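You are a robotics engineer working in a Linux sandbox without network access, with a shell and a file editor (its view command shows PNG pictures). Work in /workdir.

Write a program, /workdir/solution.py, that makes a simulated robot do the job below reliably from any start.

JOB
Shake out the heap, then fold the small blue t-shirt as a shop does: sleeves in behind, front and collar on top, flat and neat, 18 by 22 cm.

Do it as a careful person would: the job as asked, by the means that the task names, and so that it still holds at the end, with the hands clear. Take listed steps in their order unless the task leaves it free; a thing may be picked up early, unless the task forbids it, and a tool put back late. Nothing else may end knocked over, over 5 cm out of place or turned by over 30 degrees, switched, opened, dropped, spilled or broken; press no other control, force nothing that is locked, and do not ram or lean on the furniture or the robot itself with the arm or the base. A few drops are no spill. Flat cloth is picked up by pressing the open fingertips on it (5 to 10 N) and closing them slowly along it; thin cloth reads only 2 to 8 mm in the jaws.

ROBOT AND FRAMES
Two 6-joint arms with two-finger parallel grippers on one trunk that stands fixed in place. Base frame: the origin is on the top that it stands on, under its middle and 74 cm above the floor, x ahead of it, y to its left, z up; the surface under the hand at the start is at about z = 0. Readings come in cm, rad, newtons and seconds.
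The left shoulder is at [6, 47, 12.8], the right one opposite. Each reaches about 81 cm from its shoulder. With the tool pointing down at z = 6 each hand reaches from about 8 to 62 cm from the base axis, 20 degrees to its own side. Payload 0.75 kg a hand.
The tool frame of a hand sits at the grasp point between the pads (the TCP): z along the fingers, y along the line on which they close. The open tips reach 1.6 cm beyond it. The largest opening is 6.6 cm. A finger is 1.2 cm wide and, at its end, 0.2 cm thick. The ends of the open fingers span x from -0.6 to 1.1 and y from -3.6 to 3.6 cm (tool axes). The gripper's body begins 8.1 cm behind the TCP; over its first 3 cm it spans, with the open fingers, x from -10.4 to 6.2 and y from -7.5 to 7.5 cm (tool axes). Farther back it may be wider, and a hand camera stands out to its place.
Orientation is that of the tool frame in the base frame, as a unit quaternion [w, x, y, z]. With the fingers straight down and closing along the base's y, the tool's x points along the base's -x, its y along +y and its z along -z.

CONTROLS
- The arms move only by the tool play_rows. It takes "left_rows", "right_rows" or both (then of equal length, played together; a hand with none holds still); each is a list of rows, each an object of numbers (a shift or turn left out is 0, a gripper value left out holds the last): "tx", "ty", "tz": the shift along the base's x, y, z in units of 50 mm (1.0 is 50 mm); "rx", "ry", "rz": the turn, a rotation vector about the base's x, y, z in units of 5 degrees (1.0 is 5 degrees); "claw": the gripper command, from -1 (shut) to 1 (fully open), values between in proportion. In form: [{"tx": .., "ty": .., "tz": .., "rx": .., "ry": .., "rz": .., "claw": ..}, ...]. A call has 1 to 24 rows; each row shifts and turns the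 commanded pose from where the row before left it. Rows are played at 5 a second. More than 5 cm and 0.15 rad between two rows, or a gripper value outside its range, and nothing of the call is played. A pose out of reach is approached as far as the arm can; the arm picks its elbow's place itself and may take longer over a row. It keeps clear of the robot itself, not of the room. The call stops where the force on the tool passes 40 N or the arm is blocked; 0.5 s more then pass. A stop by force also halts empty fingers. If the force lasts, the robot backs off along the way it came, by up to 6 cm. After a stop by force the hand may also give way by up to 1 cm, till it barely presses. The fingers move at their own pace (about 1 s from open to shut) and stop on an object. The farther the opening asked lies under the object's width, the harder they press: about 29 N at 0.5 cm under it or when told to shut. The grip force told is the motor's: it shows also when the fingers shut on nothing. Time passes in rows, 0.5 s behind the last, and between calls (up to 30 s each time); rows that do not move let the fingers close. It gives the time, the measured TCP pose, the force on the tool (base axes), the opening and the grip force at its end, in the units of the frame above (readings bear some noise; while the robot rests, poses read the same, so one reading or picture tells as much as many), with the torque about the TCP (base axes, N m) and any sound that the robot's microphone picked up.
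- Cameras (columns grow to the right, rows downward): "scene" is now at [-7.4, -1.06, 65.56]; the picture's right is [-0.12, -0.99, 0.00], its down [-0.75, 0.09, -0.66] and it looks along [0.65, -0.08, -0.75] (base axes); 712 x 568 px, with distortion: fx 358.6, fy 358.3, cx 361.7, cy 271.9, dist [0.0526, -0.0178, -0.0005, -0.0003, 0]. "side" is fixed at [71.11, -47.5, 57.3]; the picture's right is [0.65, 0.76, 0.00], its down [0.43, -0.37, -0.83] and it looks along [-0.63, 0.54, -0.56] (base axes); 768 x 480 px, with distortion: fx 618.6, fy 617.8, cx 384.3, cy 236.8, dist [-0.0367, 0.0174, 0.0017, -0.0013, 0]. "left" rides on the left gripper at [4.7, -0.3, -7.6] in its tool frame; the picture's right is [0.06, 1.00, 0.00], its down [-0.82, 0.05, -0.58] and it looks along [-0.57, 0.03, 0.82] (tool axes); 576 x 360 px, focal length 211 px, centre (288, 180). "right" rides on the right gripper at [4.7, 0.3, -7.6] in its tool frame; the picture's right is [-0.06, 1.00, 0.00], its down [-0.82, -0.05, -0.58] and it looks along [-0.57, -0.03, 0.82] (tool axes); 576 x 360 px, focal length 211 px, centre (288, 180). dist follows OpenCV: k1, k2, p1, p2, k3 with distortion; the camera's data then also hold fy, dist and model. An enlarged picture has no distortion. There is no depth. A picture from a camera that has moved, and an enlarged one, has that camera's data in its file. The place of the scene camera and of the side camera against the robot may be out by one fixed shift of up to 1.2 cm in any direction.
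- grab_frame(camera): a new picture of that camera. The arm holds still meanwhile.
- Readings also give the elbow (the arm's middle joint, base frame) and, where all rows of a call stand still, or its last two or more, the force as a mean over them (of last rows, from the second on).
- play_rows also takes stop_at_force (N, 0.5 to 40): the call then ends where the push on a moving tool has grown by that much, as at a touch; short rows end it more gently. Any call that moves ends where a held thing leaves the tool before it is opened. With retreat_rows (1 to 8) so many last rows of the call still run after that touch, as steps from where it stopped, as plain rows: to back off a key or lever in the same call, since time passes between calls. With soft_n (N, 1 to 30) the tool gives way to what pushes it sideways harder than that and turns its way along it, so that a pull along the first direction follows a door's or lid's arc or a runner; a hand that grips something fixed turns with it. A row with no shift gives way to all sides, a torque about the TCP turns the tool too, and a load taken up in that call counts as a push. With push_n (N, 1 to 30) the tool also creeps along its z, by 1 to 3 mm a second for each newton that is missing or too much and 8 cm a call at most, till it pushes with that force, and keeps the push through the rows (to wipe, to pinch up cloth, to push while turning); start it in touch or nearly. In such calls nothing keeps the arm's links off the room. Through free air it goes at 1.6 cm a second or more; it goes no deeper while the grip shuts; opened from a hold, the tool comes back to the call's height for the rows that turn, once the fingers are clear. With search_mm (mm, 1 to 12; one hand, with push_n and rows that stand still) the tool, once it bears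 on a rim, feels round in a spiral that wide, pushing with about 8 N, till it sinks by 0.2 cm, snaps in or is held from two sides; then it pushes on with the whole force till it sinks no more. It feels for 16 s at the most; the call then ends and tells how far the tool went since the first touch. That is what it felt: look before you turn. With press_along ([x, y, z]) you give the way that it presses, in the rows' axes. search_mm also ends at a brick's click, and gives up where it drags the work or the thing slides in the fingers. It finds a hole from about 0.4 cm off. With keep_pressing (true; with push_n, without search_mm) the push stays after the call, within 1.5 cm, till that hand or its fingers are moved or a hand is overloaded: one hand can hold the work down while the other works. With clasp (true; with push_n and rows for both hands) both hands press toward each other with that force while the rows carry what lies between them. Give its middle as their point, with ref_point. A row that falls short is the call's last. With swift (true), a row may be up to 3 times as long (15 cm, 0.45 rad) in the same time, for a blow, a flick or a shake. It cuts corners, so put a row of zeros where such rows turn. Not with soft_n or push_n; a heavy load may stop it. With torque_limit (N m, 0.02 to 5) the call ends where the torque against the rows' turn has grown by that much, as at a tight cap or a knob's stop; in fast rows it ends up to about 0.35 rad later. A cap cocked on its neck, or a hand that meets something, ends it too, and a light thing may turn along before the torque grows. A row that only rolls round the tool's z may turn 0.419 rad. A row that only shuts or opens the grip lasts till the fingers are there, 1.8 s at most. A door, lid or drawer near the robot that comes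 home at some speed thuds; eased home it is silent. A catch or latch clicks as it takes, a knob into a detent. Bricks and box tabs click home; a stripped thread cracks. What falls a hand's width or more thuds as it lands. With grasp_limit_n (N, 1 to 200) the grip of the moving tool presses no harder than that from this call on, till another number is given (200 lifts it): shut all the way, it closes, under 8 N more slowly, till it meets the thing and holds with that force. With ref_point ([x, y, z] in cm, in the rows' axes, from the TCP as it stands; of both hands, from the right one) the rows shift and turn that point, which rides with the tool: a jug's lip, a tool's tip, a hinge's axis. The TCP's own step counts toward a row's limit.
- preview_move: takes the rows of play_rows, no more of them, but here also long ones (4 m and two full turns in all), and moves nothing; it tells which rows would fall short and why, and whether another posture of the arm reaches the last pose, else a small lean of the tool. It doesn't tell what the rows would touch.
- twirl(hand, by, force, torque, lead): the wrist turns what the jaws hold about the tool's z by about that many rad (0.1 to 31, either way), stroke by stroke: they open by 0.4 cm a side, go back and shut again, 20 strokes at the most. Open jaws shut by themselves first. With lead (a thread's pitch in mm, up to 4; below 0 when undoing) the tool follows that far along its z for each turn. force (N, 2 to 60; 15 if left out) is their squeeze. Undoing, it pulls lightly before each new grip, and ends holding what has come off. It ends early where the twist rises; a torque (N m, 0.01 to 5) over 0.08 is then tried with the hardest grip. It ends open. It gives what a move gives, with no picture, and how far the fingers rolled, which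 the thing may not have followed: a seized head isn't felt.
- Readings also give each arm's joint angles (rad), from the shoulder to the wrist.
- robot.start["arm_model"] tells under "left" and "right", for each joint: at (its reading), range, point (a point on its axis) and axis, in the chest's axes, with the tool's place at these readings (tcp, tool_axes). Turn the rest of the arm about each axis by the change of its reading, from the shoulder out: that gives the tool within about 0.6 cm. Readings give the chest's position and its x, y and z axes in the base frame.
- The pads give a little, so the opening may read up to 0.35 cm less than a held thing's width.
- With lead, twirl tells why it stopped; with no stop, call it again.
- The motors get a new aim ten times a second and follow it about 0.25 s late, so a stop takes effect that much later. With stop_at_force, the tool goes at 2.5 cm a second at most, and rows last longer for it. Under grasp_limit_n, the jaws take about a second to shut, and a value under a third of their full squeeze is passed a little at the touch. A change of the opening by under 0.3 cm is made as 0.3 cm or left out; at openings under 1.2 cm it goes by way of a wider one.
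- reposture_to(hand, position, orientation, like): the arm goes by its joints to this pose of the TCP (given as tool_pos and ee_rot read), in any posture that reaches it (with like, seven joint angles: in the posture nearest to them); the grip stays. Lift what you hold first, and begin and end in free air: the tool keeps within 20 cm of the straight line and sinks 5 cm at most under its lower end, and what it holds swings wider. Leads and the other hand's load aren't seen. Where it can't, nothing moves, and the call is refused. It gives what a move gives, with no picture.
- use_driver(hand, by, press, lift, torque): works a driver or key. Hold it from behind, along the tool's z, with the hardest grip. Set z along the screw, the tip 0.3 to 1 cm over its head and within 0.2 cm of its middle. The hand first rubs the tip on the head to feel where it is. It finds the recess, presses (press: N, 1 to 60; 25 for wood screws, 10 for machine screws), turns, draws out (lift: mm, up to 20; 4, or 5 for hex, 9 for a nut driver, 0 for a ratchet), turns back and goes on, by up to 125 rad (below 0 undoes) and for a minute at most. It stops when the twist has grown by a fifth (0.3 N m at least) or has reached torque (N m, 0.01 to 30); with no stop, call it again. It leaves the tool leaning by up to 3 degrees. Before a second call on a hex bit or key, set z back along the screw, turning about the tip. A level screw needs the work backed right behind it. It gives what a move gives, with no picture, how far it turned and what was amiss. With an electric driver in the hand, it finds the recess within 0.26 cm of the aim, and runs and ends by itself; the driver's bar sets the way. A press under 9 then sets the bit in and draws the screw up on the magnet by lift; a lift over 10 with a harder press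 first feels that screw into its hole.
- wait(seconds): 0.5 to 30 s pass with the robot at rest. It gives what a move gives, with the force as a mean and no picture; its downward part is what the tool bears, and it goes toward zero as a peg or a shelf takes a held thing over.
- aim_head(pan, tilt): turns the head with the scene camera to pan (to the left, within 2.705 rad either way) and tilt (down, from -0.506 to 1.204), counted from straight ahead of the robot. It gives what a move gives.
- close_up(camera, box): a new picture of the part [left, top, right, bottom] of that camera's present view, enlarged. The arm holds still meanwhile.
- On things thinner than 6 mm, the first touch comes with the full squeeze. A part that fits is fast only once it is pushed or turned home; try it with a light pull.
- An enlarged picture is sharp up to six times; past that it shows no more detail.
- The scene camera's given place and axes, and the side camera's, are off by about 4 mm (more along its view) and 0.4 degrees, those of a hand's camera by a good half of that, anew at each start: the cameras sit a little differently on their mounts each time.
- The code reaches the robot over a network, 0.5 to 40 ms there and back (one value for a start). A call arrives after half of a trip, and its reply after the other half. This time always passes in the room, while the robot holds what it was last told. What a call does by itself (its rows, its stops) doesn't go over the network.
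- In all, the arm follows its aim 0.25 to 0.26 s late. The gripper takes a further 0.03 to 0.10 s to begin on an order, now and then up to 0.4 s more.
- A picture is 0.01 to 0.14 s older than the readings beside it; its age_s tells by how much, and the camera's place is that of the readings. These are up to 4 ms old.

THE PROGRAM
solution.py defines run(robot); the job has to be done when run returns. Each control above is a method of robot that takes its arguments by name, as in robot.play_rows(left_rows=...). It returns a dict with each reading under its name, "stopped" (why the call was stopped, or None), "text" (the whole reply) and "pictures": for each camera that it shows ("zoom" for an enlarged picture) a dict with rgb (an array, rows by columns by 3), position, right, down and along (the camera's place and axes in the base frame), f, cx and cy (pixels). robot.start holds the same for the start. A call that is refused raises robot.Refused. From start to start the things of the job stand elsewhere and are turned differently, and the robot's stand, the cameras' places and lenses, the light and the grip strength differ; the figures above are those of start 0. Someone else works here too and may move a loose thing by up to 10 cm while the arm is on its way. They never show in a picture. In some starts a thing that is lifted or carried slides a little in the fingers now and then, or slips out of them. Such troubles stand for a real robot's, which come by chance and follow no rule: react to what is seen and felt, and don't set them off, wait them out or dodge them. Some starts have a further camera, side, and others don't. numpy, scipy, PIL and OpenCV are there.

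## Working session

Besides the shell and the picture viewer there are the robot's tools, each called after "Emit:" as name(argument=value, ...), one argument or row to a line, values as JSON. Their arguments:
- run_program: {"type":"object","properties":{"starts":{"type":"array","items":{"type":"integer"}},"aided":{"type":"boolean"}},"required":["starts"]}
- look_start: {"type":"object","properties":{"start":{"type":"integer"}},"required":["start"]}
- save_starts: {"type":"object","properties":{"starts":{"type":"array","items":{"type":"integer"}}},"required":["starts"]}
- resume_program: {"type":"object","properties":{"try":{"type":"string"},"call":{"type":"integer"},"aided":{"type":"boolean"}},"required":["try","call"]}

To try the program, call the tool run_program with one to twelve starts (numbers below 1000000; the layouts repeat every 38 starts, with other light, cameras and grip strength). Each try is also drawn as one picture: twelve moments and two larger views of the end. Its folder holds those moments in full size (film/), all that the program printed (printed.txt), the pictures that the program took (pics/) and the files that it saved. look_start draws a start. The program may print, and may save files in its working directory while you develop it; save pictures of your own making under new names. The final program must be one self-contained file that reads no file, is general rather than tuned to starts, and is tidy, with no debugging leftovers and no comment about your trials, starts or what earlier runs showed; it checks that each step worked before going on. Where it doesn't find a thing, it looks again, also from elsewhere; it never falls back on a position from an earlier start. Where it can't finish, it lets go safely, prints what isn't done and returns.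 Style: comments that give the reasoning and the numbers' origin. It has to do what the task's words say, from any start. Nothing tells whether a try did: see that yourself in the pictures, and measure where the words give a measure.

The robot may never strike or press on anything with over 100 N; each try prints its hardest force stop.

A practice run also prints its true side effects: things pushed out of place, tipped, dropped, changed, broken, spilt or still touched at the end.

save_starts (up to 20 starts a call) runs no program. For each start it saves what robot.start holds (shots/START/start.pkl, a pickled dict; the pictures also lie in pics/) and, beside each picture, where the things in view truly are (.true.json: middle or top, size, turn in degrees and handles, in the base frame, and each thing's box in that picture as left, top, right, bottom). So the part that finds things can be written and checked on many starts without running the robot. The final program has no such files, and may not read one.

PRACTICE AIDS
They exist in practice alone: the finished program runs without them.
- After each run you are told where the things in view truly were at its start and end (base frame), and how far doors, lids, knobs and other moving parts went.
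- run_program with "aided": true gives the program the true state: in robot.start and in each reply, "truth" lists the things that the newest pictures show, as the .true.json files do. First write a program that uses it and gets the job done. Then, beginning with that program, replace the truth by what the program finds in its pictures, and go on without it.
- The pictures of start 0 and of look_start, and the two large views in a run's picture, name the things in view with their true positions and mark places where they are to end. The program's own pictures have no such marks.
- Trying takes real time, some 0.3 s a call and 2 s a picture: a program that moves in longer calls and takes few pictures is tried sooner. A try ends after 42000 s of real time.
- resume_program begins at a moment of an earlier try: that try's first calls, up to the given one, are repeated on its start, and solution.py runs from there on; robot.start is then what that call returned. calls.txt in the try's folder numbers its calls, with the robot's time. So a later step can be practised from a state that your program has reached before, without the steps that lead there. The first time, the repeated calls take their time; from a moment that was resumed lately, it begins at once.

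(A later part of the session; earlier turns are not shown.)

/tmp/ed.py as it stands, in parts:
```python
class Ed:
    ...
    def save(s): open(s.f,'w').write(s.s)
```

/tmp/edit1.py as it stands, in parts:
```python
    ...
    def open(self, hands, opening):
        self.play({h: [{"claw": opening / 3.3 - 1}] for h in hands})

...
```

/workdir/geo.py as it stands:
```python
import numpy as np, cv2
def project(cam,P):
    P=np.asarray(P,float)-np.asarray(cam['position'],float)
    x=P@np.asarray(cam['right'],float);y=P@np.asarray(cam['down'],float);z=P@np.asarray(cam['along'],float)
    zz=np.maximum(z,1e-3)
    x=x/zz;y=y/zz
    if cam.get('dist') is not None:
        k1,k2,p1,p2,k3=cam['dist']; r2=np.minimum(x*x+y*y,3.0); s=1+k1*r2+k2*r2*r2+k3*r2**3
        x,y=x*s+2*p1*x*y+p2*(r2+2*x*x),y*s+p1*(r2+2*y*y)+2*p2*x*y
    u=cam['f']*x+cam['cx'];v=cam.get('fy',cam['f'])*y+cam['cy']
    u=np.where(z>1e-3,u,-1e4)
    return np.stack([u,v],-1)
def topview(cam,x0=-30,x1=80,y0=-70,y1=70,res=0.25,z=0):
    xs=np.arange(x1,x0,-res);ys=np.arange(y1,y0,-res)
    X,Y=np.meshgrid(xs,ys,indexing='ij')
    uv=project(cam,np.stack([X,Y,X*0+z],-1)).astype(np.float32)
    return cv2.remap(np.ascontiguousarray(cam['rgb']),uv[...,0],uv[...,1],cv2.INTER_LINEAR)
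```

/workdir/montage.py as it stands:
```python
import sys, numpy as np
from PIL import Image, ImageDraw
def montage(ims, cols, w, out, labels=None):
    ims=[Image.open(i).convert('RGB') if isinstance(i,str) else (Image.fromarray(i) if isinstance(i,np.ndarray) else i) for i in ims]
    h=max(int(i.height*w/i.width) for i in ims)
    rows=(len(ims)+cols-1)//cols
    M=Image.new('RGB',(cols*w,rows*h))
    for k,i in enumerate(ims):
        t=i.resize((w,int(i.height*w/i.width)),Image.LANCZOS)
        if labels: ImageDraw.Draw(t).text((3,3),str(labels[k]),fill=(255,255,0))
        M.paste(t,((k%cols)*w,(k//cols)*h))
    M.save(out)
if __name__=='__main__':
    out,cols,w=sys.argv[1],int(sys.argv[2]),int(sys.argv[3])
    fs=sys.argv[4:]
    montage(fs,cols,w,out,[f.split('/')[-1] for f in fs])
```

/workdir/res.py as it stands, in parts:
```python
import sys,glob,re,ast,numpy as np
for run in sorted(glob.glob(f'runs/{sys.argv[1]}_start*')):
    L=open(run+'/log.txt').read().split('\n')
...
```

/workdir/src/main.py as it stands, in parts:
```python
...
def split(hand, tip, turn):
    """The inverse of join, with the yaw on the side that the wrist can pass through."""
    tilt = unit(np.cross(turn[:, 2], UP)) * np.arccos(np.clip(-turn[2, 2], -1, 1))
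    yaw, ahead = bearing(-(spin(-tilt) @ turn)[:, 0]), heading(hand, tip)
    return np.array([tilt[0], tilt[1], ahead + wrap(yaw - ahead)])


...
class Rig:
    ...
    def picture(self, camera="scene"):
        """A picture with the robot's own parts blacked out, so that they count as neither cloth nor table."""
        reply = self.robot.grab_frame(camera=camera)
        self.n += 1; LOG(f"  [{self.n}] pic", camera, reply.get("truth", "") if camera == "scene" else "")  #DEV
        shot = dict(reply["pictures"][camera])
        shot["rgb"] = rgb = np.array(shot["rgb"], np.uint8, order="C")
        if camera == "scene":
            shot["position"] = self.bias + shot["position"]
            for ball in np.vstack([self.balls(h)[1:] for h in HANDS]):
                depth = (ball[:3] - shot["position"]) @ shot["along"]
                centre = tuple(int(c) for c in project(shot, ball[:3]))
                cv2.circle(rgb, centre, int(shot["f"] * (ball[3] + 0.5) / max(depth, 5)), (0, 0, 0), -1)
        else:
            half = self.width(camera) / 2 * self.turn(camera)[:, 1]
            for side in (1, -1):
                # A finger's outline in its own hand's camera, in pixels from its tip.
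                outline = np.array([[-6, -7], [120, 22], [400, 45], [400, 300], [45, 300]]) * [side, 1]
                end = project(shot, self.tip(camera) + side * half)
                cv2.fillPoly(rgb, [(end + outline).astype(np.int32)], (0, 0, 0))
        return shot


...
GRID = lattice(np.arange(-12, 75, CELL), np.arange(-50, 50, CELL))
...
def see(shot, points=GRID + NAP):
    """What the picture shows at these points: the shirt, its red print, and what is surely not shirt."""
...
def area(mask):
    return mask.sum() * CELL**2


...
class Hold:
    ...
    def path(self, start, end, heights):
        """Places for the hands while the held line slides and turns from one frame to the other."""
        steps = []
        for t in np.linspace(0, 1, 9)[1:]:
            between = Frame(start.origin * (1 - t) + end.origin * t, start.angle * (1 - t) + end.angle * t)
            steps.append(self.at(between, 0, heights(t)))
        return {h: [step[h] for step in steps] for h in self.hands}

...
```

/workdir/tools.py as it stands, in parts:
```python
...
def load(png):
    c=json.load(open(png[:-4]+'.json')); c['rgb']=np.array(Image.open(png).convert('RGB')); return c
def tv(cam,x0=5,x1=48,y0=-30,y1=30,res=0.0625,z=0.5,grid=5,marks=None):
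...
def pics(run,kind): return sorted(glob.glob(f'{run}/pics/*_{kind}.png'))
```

Emit:
run_program(
  starts=[2010,2011,2012,2013,2014,2015,2016,2017,2018,2019,2020,2021],
  aided=false,
)

```text
start 2010: the program ran to its end; ended at 163 s after 111 calls; force stops 0; side effects: none; picture: runs/023_start2010/film.png
truly, at the start (base frame, cm): small blue t-shirt middle [24.5, -19.6, 2.8], its own corners (two of the hem, then the upper outer ends) [[30.1, -23.1, 0.2], [29.8, -13.9, 0.2], [27.7, -10.4, 0.1], [26.4, -28.7, 0.1]], the middle of its top edge [15.6, -14.8, 0.2], 20% lying open
truly, at the end (base frame, cm): small blue t-shirt middle [21.0, 2.7, 1.4], its own corners (two of the hem, then the upper outer ends) [[13.7, 2.4, 1.2], [12.9, 4.1, 0.9], [20.1, -0.4, 1.8], [20.9, 2.6, 0.7]], the middle of its top edge [10.0, 5.0, 0.2], 27% lying open; paisley cloth middle [11.9, 38.0, -15.9], its own corners [[32.4, 22.2, -15.9], [32.6, 52.3, -15.9], [-7.6, 53.2, -15.9], [-7.9, 23.0, -15.9]], 100% lying open
truly, parts that move: green gift box left inner wall turns from 90 (shut) to 0 (open) degrees: 0 at the start, 0 to 0 on the way, 0 at the end; green gift box left wall top turns from 90 (shut) to 0 (open) degrees: 0 at the start, 0 to 0 on the way, 0 at the end; green gift box left outer wall turns from 90 (shut) to 0 (open) degrees: -0 at the start, -0 to -0 on the way, -0 at the end; green gift box left front ear turns from 90 (shut) to 0 (open) degrees: -0 at the start, -0 to -0 on the way, -0 at the end; green gift box front wall turns from 90 (shut) to 0 (open) degrees: 0 at the start, 0 to 0 on the way, 0 at the end; green gift box right outer wall turns from 90 (shut) to 0 (open) degrees: -0 at the start, -0 to -0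 on the way, -0 at the end; green gift box right front ear turns from 90 (shut) to 0 (open) degrees: -0 at the start, -0 to -0 on the way, -0 at the end; green gift box right wall top turns from 90 (shut) to 0 (open) degrees: 0 at the start, 0 to 0 on the way, 0 at the end
The shirt is shaken out and folded.

start 2011: the program ran to its end; ended at 150 s after 102 calls; force stops 0; side effects: none; picture: runs/023_start2011/film.png
truly, at the start (base frame, cm): small blue t-shirt middle [24.2, -26.9, 2.8], its own corners (two of the hem, then the upper outer ends) [[30.1, -29.7, 0.2], [28.8, -20.6, 0.2], [26.3, -17.4, 0.1], [27.1, -35.8, 0.1]], the middle of its top edge [14.7, -23.1, 0.2], 20% lying open
truly, at the end (base frame, cm): small blue t-shirt middle [22.9, 0.4, 1.3], its own corners (two of the hem, then the upper outer ends) [[15.1, 3.5, 0.9], [13.6, 4.9, 0.5], [21.5, -0.9, 1.4], [23.2, 1.0, 0.5]], the middle of its top edge [11.9, 2.3, 0.2], 27% lying open
The shirt is shaken out and folded.

start 2012: the program ran to its end; ended at 356 s after 232 calls; force stops 0; side effects: none; picture: runs/023_start2012/film.png
truly, at the start (base frame, cm): small blue t-shirt middle [38.1, -14.6, 2.8], its own corners (two of the hem, then the upper outer ends) [[43.9, -11.7, 0.2], [35.9, -7.2, 0.2], [31.8, -7.2, 0.1], [46.9, -17.8, 0.1]], the middle of its top edge [29.3, -19.9, 0.2], 20% lying open
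truly, at the end (base frame, cm): small blue t-shirt middle [23.3, -4.6, 1.4], its own corners (two of the hem, then the upper outer ends) [[14.0, -7.4, 0.8], [13.7, -4.6, 1.3], [22.2, -2.6, 1.9], [24.0, -1.7, 1.0]], the middle of its top edge [14.4, -4.3, 1.9], 27% lying open
The shirt is shaken out and folded.

start 2013: the program ran to its end; ended at 560 s after 384 calls; force stops 0; side effects: none; picture: runs/023_start2013/film.png
truly, at the start (base frame, cm): small blue t-shirt middle [12.7, -24.1, 2.8], its own corners (two of the hem, then the upper outer ends) [[18.4, -27.2, 0.2], [17.5, -18.1, 0.2], [15.2, -14.8, 0.1], [15.2, -33.1, 0.1]], the middle of its top edge [3.4, -20.0, 0.2], 20% lying open
truly, at the end (base frame, cm): small blue t-shirt middle [19.2, 4.7, 1.4], its own corners (two of the hem, then the upper outer ends) [[9.7, 4.4, 0.9], [10.8, 5.3, 0.6], [15.5, 3.7, 2.8], [23.0, -1.9, 0.9]], the middle of its top edge [8.8, 6.0, 0.4], 24% lying open
truly, parts that move: green gift box front wall turns from 90 (shut) to 0 (open) degrees: 0 at the start, 0 to 0 on the way, 0 at the end
The shirt is shaken out and folded.

start 2014: the program ran to its end; ended at 146 s after 102 calls; force stops 0; side effects: none; picture: runs/023_start2014/film.png
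truly, at the start (base frame, cm): small blue t-shirt middle [42.3, -7.6, 2.8], its own corners (two of the hem, then the upper outer ends) [[48.2, -4.8, 0.2], [40.4, -0.1, 0.2], [36.3, 0.0, 0.1], [51.0, -11.0, 0.1]], the middle of its top edge [33.4, -12.6, 0.2], 20% lying open
truly, at the end (base frame, cm): small blue t-shirt middle [21.3, -2.2, 1.4], its own corners (two of the hem, then the upper outer ends) [[15.4, -4.2, 0.7], [15.5, 0.4, 0.3], [15.1, -1.9, 1.2], [20.5, -0.2, 0.5]], the middle of its top edge [10.0, -3.2, 0.2], 28% lying open
The shirt is shaken out and folded.

start 2015: the program ran to its end; ended at 152 s after 103 calls; force stops 0; side effects: none; picture: runs/023_start2015/film.png
truly, at the start (base frame, cm): small blue t-shirt middle [25.9, -1.4, 2.8], its own corners (two of the hem, then the upper outer ends) [[32.1, 0.6, 0.2], [24.9, 6.3, 0.2], [20.8, 6.8, 0.1], [34.1, -5.8, 0.1]], the middle of its top edge [16.5, -5.3, 0.2], 20% lying open
truly, at the end (base frame, cm): small blue t-shirt middle [22.3, -4.0, 1.4], its own corners (two of the hem, then the upper outer ends) [[16.2, -5.2, 0.9], [16.1, -0.5, 0.9], [19.8, -4.0, 0.5], [23.0, -7.4, 2.2]], the middle of its top edge [11.2, -3.7, 0.2], 28% lying open
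The shirt is shaken out and folded.

start 2016: the program ran to its end; ended at 167 s after 110 calls; force stops 0; side effects: none; picture: runs/023_start2016/film.png
truly, at the start (base frame, cm): small blue t-shirt middle [18.6, -25.0, 2.8], its own corners (two of the hem, then the upper outer ends) [[24.2, -28.5, 0.2], [23.9, -19.3, 0.2], [21.8, -15.8, 0.1], [20.5, -34.1, 0.1]], the middle of its top edge [9.6, -20.2, 0.2], 20% lying open
truly, at the end (base frame, cm): small blue t-shirt middle [22.3, -2.1, 1.3], its own corners (two of the hem, then the upper outer ends) [[16.3, -1.6, 1.3], [15.3, 2.6, 0.6], [18.6, -5.1, 1.9], [21.7, -5.6, 0.9]], the middle of its top edge [10.5, -0.5, 0.2], 29% lying open
The shirt is shaken out and folded.

start 2017: the program ran to its end; ended at 174 s after 126 calls; force stops 0; side effects: none; picture: runs/023_start2017/film.png
truly, at the start (base frame, cm): small blue t-shirt middle [33.4, 1.9, 2.8], its own corners (two of the hem, then the upper outer ends) [[38.6, 5.8, 0.2], [29.9, 8.8, 0.2], [25.9, 8.0, 0.1], [42.6, 0.4, 0.1]], the middle of its top edge [25.7, -4.9, 0.2], 21% lying open
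truly, at the end (base frame, cm): small blue t-shirt middle [22.9, -2.4, 1.3], its own corners (two of the hem, then the upper outer ends) [[17.4, -3.0, 0.6], [15.7, -1.5, 1.2], [20.7, 0.4, 1.1], [24.4, -5.2, 1.2]], the middle of its top edge [11.8, -3.4, 0.2], 28% lying open
The shirt is shaken out and folded.

start 2018: the program ran to its end; ended at 121 s after 74 calls; force stops 0; side effects: none; picture: runs/023_start2018/film.png
truly, at the start (base frame, cm): small blue t-shirt middle [24.9, -25.3, 2.8], its own corners (two of the hem, then the upper outer ends) [[31.4, -25.4, 0.2], [26.5, -17.7, 0.2], [22.9, -15.8, 0.1], [31.2, -32.2, 0.1]], the middle of its top edge [14.7, -25.8, 0.2], 20% lying open
truly, at the end (base frame, cm): small blue t-shirt middle [21.9, 0.6, 1.3], its own corners (two of the hem, then the upper outer ends) [[14.4, 1.6, 1.0], [12.9, 4.5, 1.1], [18.6, -1.0, 2.3], [21.7, -0.6, 0.5]], the middle of its top edge [10.5, 1.0, 0.2], 27% lying open
The shirt is shaken out and folded.

start 2019: the program ran to its end; ended at 153 s after 107 calls; force stops 0; side effects: none; picture: runs/023_start2019/film.png
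truly, at the start (base frame, cm): small blue t-shirt middle [26.6, 1.6, 2.8], its own corners (two of the hem, then the upper outer ends) [[32.2, 4.9, 0.2], [23.9, 8.8, 0.2], [19.8, 8.5, 0.1], [35.6, -0.9, 0.1]], the middle of its top edge [18.3, -4.3, 0.2], 20% lying open
truly, at the end (base frame, cm): small blue t-shirt middle [22.8, -2.5, 1.3], its own corners (two of the hem, then the upper outer ends) [[15.4, -1.5, 1.2], [15.7, 0.6, 0.9], [21.4, -3.5, 1.2], [22.2, 2.8, 1.1]], the middle of its top edge [11.9, -4.0, 0.2], 27% lying open
The shirt is shaken out and folded.

start 2020: the program ran to its end; ended at 153 s after 102 calls; force stops 0; side effects: none; picture: runs/023_start2020/film.png
truly, at the start (base frame, cm): small blue t-shirt middle [28.4, -23.8, 2.8], its own corners (two of the hem, then the upper outer ends) [[33.7, -27.7, 0.2], [34.0, -18.5, 0.2], [32.1, -14.9, 0.1], [29.7, -33.1, 0.1]], the middle of its top edge [19.7, -18.5, 0.2], 20% lying open
truly, at the end (base frame, cm): small blue t-shirt middle [21.2, 1.0, 1.3], its own corners (two of the hem, then the upper outer ends) [[15.2, 3.0, 1.7], [13.9, 5.0, 1.3], [17.3, -3.2, 1.7], [18.2, 3.7, 1.3]], the middle of its top edge [9.8, 2.6, 0.2], 28% lying open
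The shirt is shaken out and folded.

start 2021: the program ran to its end; ended at 175 s after 117 calls; force stops 0; side effects: none; picture: runs/023_start2021/film.png
truly, at the start (base frame, cm): small blue t-shirt middle [18.8, 14.6, 2.8], its own corners (two of the hem, then the upper outer ends) [[12.3, 14.9, 0.2], [17.0, 7.1, 0.2], [20.6, 5.1, 0.1], [12.7, 21.7, 0.1]], the middle of its top edge [29.0, 14.8, 0.2], 20% lying open
truly, at the end (base frame, cm): small blue t-shirt middle [23.1, -0.2, 1.3], its own corners (two of the hem, then the upper outer ends) [[15.4, -2.6, 1.1], [16.8, 0.0, 1.2], [20.3, 7.2, 0.9], [23.3, 2.1, 1.0]], the middle of its top edge [11.8, -2.3, 0.2], 28% lying open
The shirt is shaken out and folded.
```

```bash
cd /workdir && cp solution.py src/final_023.py && cp src/main.py src/main_023.py && cat tools.py | head -60 && ls runs/023_start2010 runs/023_start2010/film && ls runs/023_start2010/pics | tail -4 && cat runs/023_start2010/printed.txt
```

```text
import json,glob,re,ast,numpy as np,cv2
from PIL import Image
from montage import montage
from geo import project
def load(png):
    c=json.load(open(png[:-4]+'.json')); c['rgb']=np.array(Image.open(png).convert('RGB')); return c
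def tv(cam,x0=5,x1=48,y0=-30,y1=30,res=0.0625,z=0.5,grid=5,marks=None):
    xs=np.arange(x1,x0,-res);ys=np.arange(y1,y0,-res)
    X,Y=np.meshgrid(xs,ys,indexing='ij')
    uv=project(cam,np.stack([X,Y,X*0+z],-1)).astype(np.float32)
    T=cv2.remap(np.ascontiguousarray(cam['rgb']),uv[...,0],uv[...,1],cv2.INTER_CUBIC)
    px=lambda p:(int(round((y1-p[1])/res)),int(round((x1-p[0])/res)))
    if grid:
        for x in np.arange(np.ceil(x0/grid)*grid,x1,grid):
            cv2.putText(T,str(int(x)),px((x,y1)),0,0.4,(0,0,0),1)
            for y in np.arange(np.ceil(y0/grid)*grid,y1,grid): cv2.drawMarker(T,px((x,y)),(0,255,0),0,5)
        for y in np.arange(np.ceil(y0/grid)*grid,y1,grid): cv2.putText(T,str(int(y)),px((x0+.3,y)),0,0.4,(0,0,0),1)
    for k,p in enumerate(marks or []):
        cv2.circle(T,px(p),4,(255,255,0),1); cv2.putText(T,'HHSSN'[k%5],(px(p)[0]+5,px(p)[1]),0,0.5,(255,255,0),1)
    return T
def truths(run):
    out=[]
    for l in open(run+'/printed.txt'):
        if ' pic scene' in l: out.append(ast.literal_eval(l[l.index('[{'):])[0])
    return out
def pics(run,kind): return sorted(glob.glob(f'{run}/pics/*_{kind}.png'))
runs/023_start2010:
calls.txt
film
film.png
pics
printed.txt
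solution.py

runs/023_start2010/film:
00_0s.png
01_13s.png
02_25s.png
03_37s.png
04_53s.png
05_68s.png
06_80s.png
07_97s.png
08_116s.png
09_125s.png
10_146s.png
11_163s.png
113_scene.json
113_scene.png
126_scene.json
126_scene.png
The shirt is shaken out and folded.
```

```bash
cd /workdir && cat > fin.py <<'EOF'
"""fin.py PRE: top views of the last scene picture of each try, with measures -> v/fin.png"""
import sys,glob,numpy as np,cv2
from PIL import Image
import tools
sys.path.insert(0,'/workdir'); import importlib.util
sp=importlib.util.spec_from_file_location('S','/workdir/src/final_023.py'); S=importlib.util.module_from_spec(sp); sp.loader.exec_module(S)
tiles=[]
for run in sorted(glob.glob(f'runs/{sys.argv[1]}_start*')):
    cam=tools.load(tools.pics(run,'scene')[-1])
    for k in ('position','right','down','along'): cam[k]=np.array(cam[k],float)
    v=S.see(cam,S.GRID+1.5*S.UP); P=S.GRID[v.cloth][:,:2]
    best=None
    for a in np.radians(np.arange(-20,21,1)):
        R=np.array([[np.cos(a),np.sin(a)],[-np.sin(a),np.cos(a)]]); q=P@R.T
        b=np.percentile(q,[.5,99.5],axis=0); d=(b[1]-b[0])/.99
        if best is None or d.prod()<best[0].prod(): best=(d,a,b.mean(0)@R)
    d,a,c=best
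    txt=f"{run[-4:]} {d[1]:.1f}x{d[0]:.1f} fill {S.area(v.cloth)/d.prod():.2f} red {S.area(v.front):.0f}"
    print(txt)
    T=tools.tv(cam,c[0]-16,c[0]+16,c[1]-14,c[1]+14,res=0.08,z=1.5,grid=0)[:399,:349].copy()
    box=np.array([[sx*11,sy*9] for sx,sy in((1,1),(1,-1),(-1,-1),(-1,1))])@np.array([[np.cos(a),np.sin(a)],[-np.sin(a),np.cos(a)]])
    cv2.polylines(T,[np.int32(np.c_[(14-box[:,1])/.08,(16-box[:,0])/.08])],True,(255,255,0),1)
    cv2.putText(T,txt,(4,16),0,0.5,(0,0,0),2);cv2.putText(T,txt,(4,16),0,0.5,(255,255,255),1)
    tiles.append(T)
while len(tiles)%4: tiles.append(tiles[0]*0)
Image.fromarray(np.vstack([np.hstack(tiles[i:i+4]) for i in range(0,len(tiles),4)])).save('v/fin.png')
EOF
python3 fin.py 023
```

```text
2010 18.4x21.5 fill 0.96 red 35
2011 18.5x21.5 fill 0.97 red 32
2012 19.0x20.5 fill 0.92 red 32
2013 17.3x21.2 fill 0.94 red 37
2014 18.4x22.0 fill 0.97 red 34
2015 18.2x21.6 fill 0.98 red 32
2016 18.4x22.9 fill 0.97 red 34
2017 18.8x22.2 fill 0.97 red 34
2018 18.6x21.8 fill 0.97 red 36
2019 18.0x21.7 fill 0.97 red 38
2020 18.8x22.4 fill 0.97 red 37
2021 18.6x23.3 fill 0.97 red 34
```

View /workdir/v/fin.png

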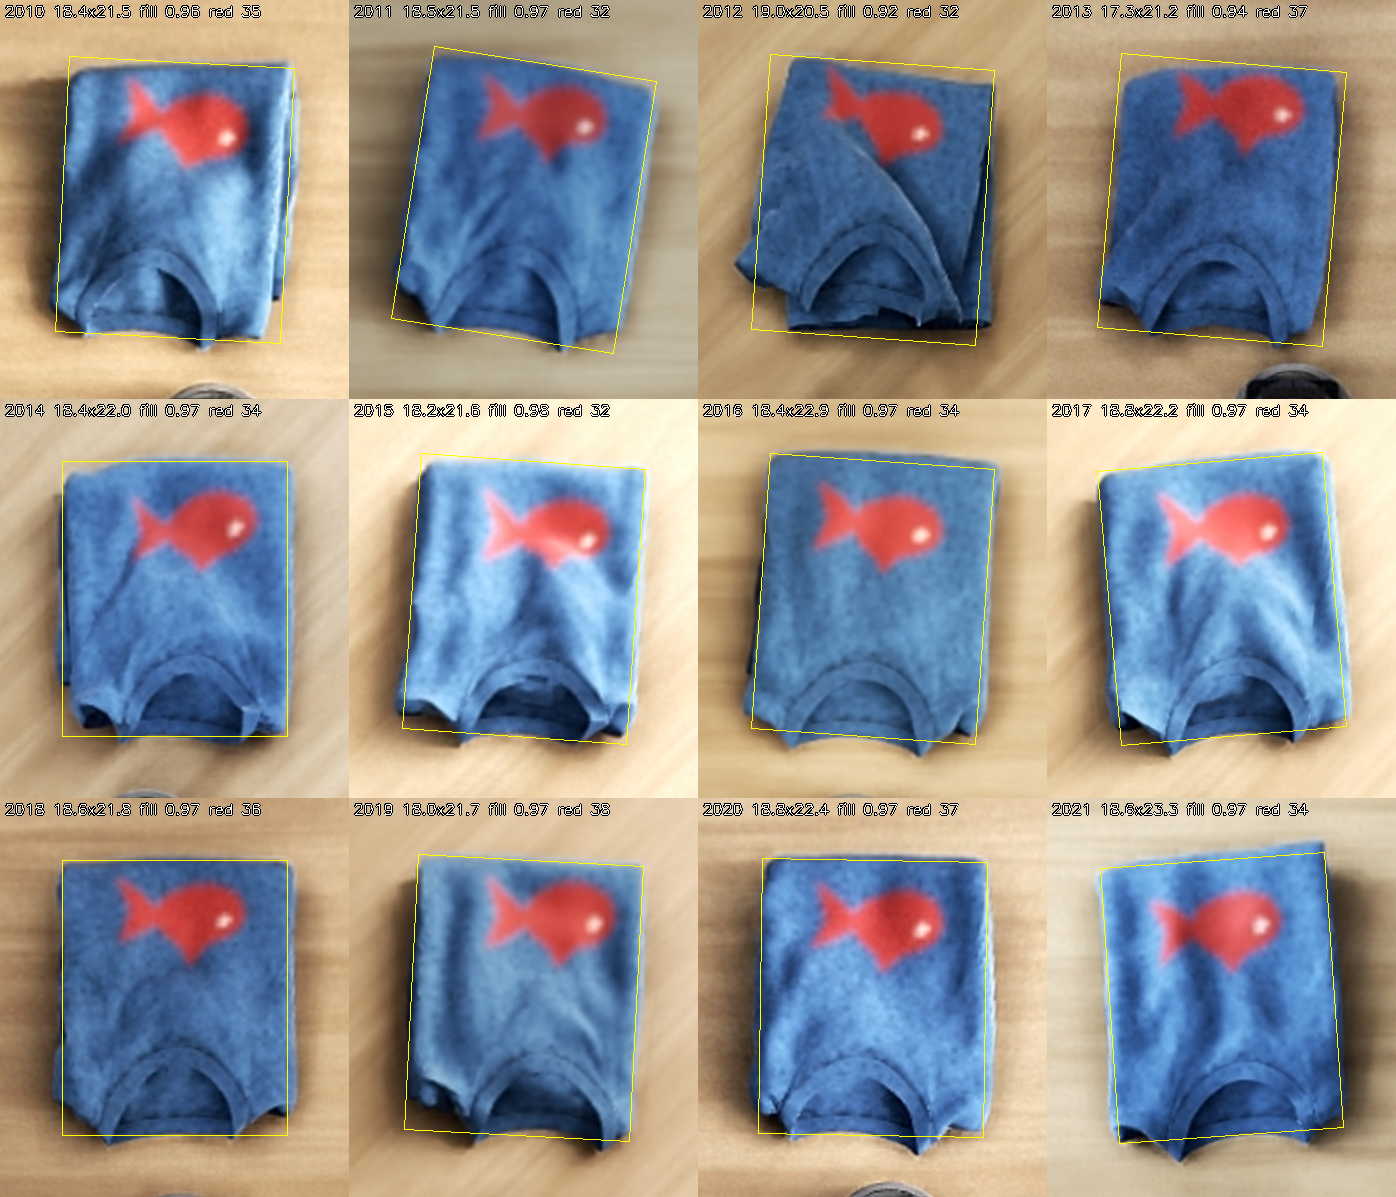

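View /workdir/runs/023_start2012/film.png

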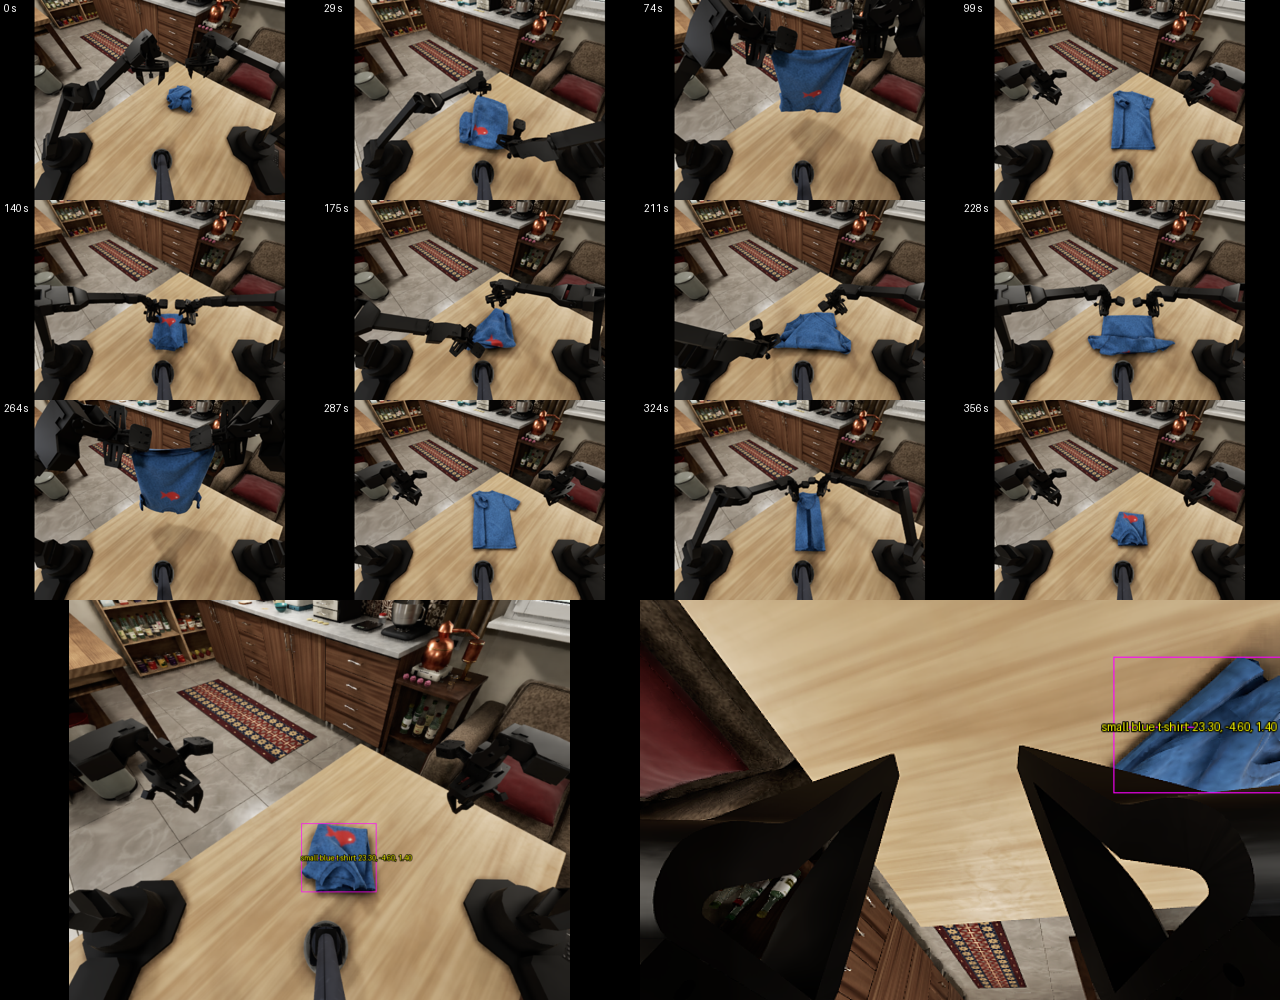

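```bash
cd /workdir && head -5 runs/023_start2012/calls.txt | cut -c1-200; wc -l runs/023_start2012/calls.txt; cat > sheet.py <<'EOF'
"""sheet.py RUN first last [step]: top views of scene pictures -> v/sheet.png"""
import sys,glob,os,numpy as np,cv2
from PIL import Image
import tools
run='runs/'+sys.argv[1]; a,b=int(sys.argv[2]),int(sys.argv[3])
tiles=[]
for p in tools.pics(run,'scene'):
    n=int(os.path.basename(p).split('_')[0])
    if a<=n<=b:
        T=tools.tv(tools.load(p),2,62,-30,30,res=0.22,z=0.5,grid=0)[:272,:272].copy()
        cv2.putText(T,str(n),(4,16),0,0.6,(0,0,0),3);cv2.putText(T,str(n),(4,16),0,0.6,(255,255,255),1); tiles.append(T)
print(len(tiles))
while len(tiles)%7: tiles.append(tiles[0]*0)
Image.fromarray(np.vstack([np.hstack(tiles[i:i+7]) for i in range(0,len(tiles),7)])).save('v/sheet.png')
EOF
ls runs/023_start2012/pics/*scene.png | wc -l; ls runs/023_start2012/pics/*scene.png | tail -1; python3 sheet.py 023_start2012 0 999
```

```text
1 2.8 s play_rows
2 3.8 s aim_head
3 3.8 s grab_frame
4 4.0 s grab_frame
5 6.8 s play_rows
232 runs/023_start2012/calls.txt
57
runs/023_start2012/pics/248_scene.png
57
```

View /workdir/v/sheet.png

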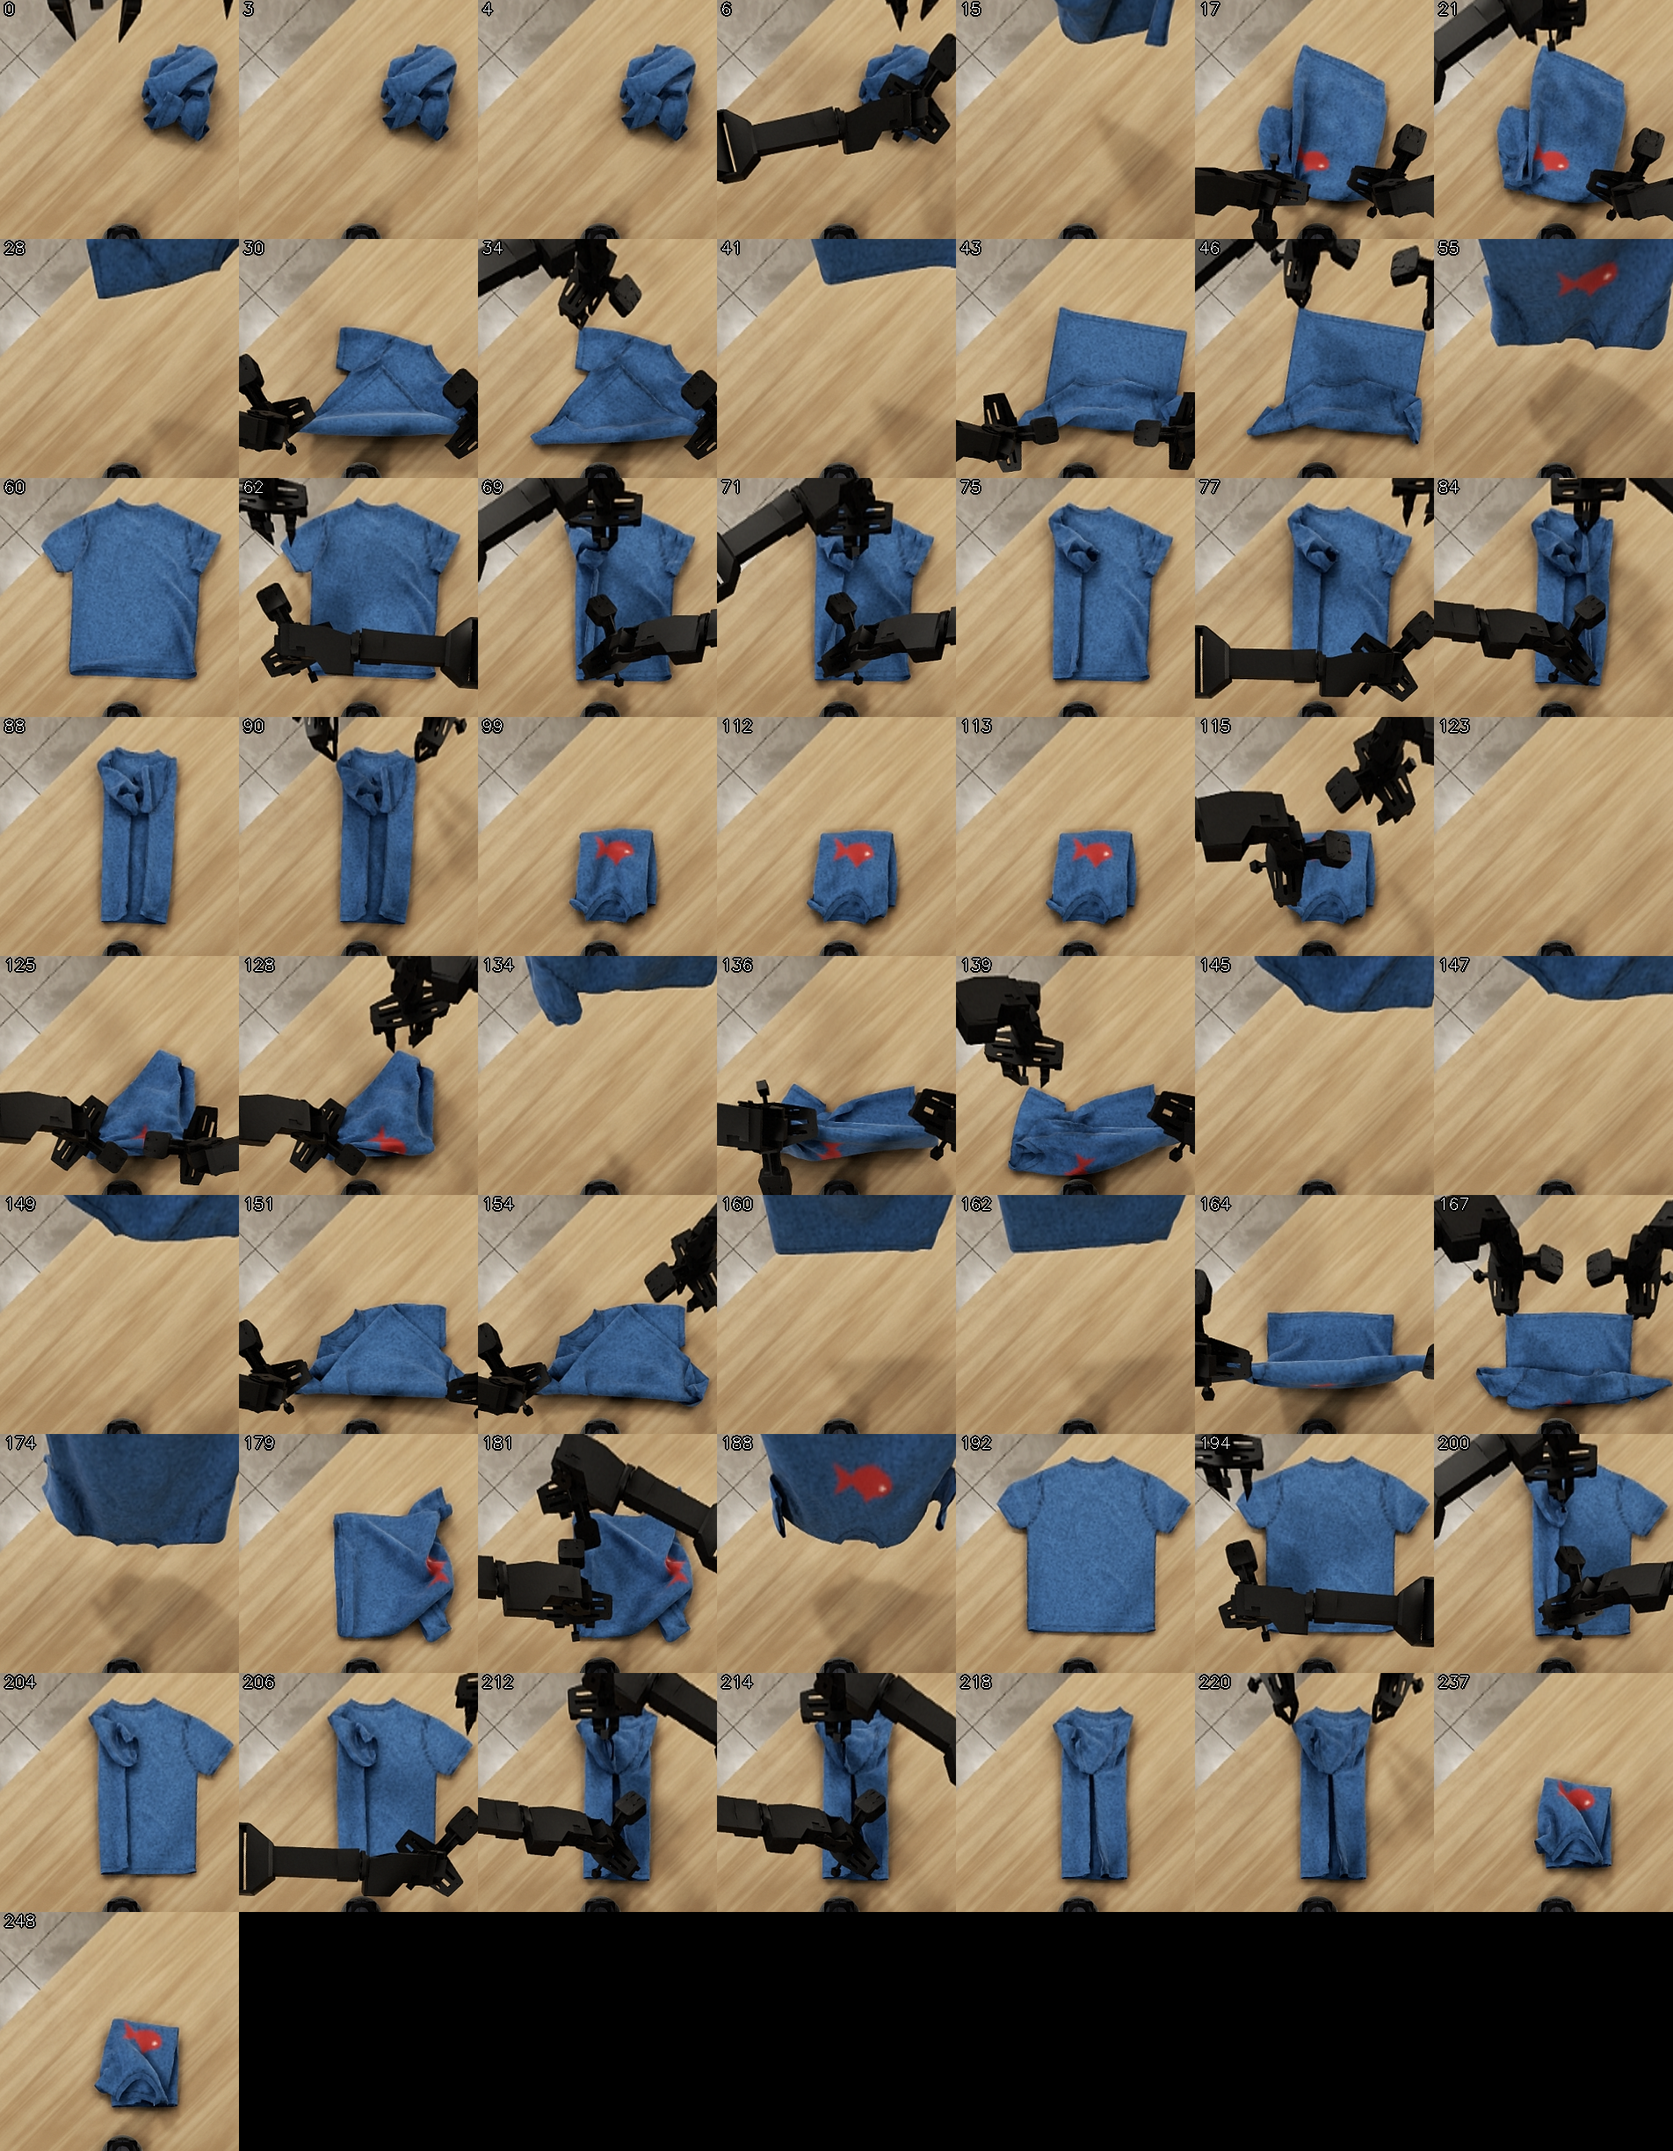

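```bash
cd /workdir && ls runs/023_start2012/pics/2[1-4]*png | xargs -n1 basename | tr '\n' ' '; echo; sed -n 200,232p runs/023_start2012/calls.txt | tr '\n' ';'; python3 - <<'EOF'
import glob,os,numpy as np,cv2,json
from PIL import Image
ps=[p for p in sorted(glob.glob('/workdir/runs/023_start2012/pics/*.png')) if 218<=int(os.path.basename(p)[:3])<=237]
T=[]
for p in ps:
    im=np.array(Image.open(p).convert('RGB').resize((576,360))); cv2.putText(im,os.path.basename(p),(4,20),0,0.7,(255,255,0),2); T.append(im)
    c=json.load(open(p[:-4]+'.json')); print(os.path.basename(p),np.round(c['position'],1))
while len(T)%3: T.append(T[0]*0)
Image.fromarray(np.vstack([np.hstack(T[i:i+3]) for i in range(0,len(T),3)])).save('/workdir/v/a.png')
EOF
```

```text
212_scene.png 214_scene.png 218_scene.png 220_scene.png 221_left.png 222_right.png 226_left.png 230_left.png 237_scene.png 248_scene.png 
200 300.6 s play_rows;201 301.6 s play_rows;202 304.5 s play_rows;203 304.5 s grab_frame;204 306.9 s play_rows;205 306.9 s grab_frame;206 306.9 s grab_frame;207 307.0 s grab_frame;208 308.7 s play_rows;209 312.8 s play_rows;210 314.1 s play_rows;211 314.1 s grab_frame;212 316.3 s play_rows;213 320.4 s play_rows;214 322.0 s play_rows;215 322.0 s grab_frame;216 324.3 s play_rows;217 330.0 s play_rows;218 333.9 s play_rows;219 335.1 s play_rows;220 338.2 s play_rows;221 338.2 s grab_frame;222 340.4 s play_rows;223 342.1 s play_rows;224 343.2 s play_rows;225 346.0 s play_rows;226 347.7 s play_rows;227 348.9 s play_rows;228 350.6 s play_rows;229 352.3 s play_rows;230 353.4 s play_rows;231 355.6 s play_rows;232 355.6 s grab_frame;218_scene.png [-7.3 -0.  65.6]
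220_scene.png [-7.3 -0.  65.6]
221_left.png [45.6 12.2 12.7]
222_right.png [ 46.4 -20.6  11.9]
226_left.png [45.2 10.8 12.2]
230_left.png [45.9 10.3 12.7]
237_scene.png [-7.3 -0.  65.6]
```

View /workdir/v/a.png

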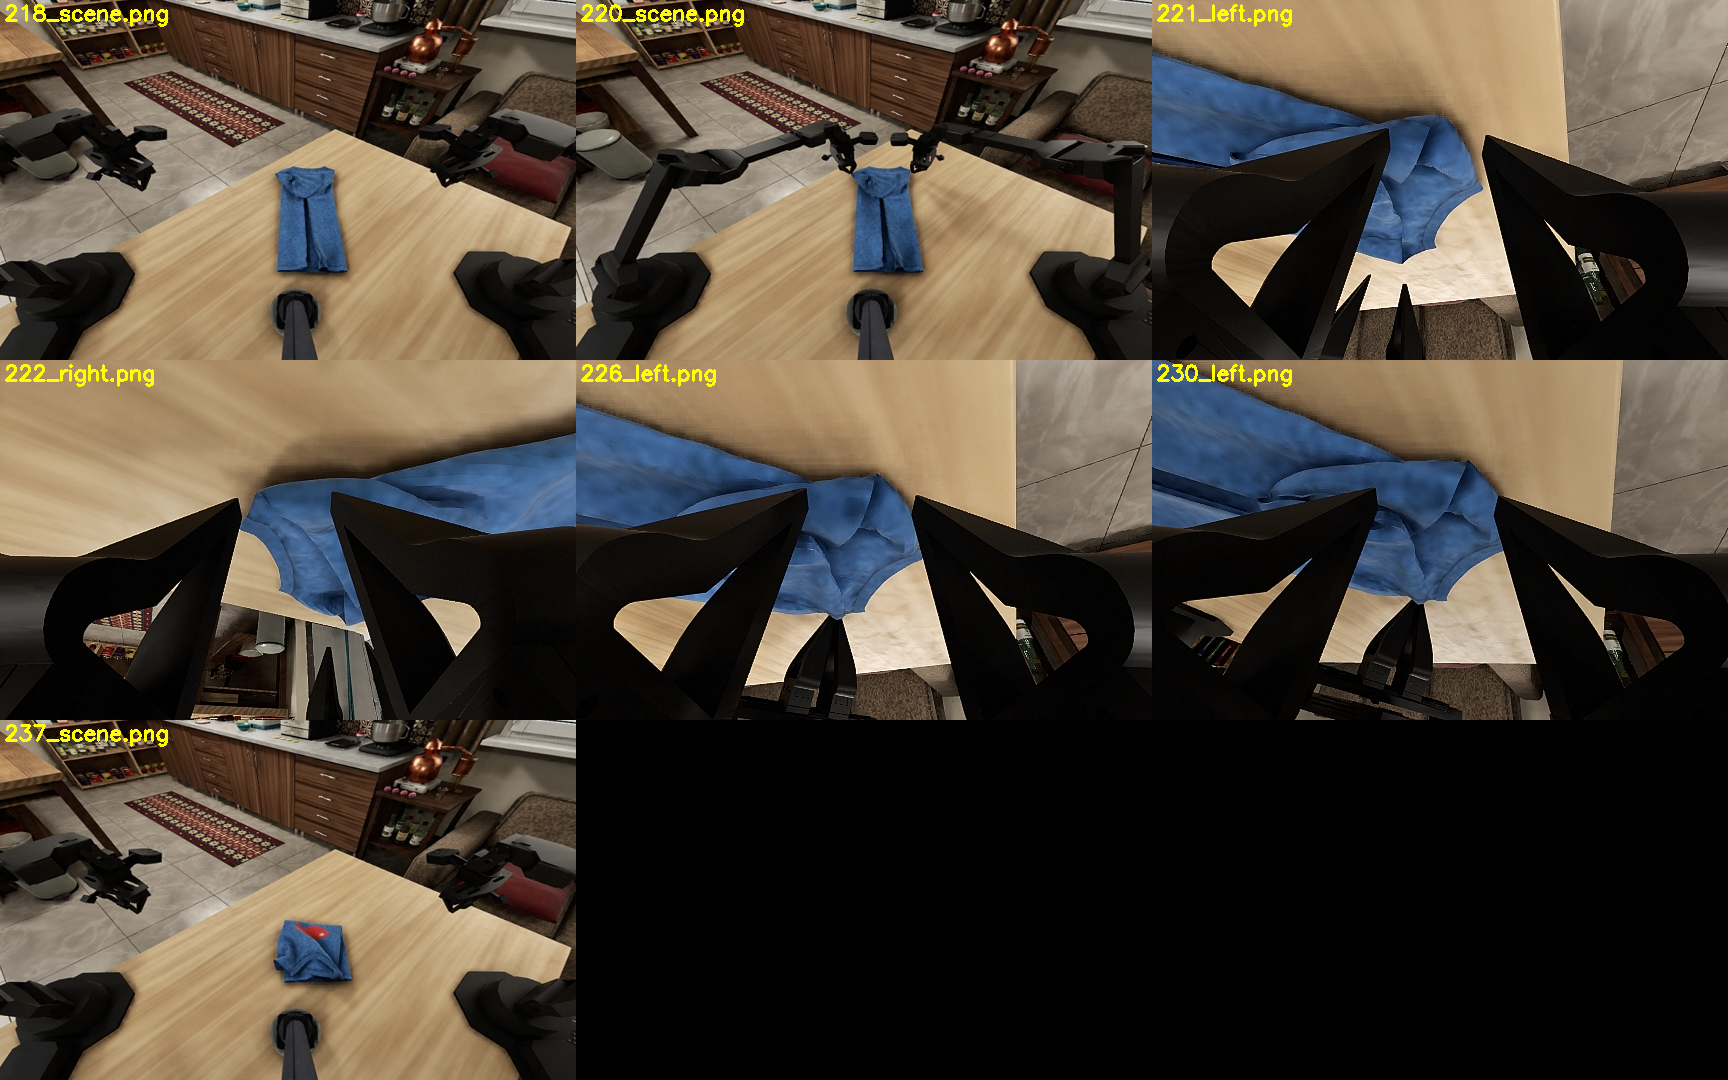

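```bash
cd /workdir && cat > sheet.py <<'EOF'
"""sheet.py RUN first last: top views of scene pictures -> v/sheet.png"""
import sys,glob,os,numpy as np,cv2
from PIL import Image
import tools
run='runs/'+sys.argv[1]; a,b=int(sys.argv[2]),int(sys.argv[3]); N=10
tiles=[]
for p in tools.pics(run,'scene'):
    n=int(os.path.basename(p).split('_')[0])
    if a<=n<=b:
        T=tools.tv(tools.load(p),0,54,-27,27,res=0.3,z=0.5,grid=0)[:180,:180].copy()
        cv2.putText(T,str(n),(4,16),0,0.5,(0,0,0),3);cv2.putText(T,str(n),(4,16),0,0.5,(255,255,255),1); tiles.append(T)
print(len(tiles))
while len(tiles)%N: tiles.append(tiles[0]*0)
Image.fromarray(np.vstack([np.hstack(tiles[i:i+N]) for i in range(0,len(tiles),N)])).save('v/sheet.png')
EOF
python3 sheet.py 023_start2013 0 999
```

```text
92
```

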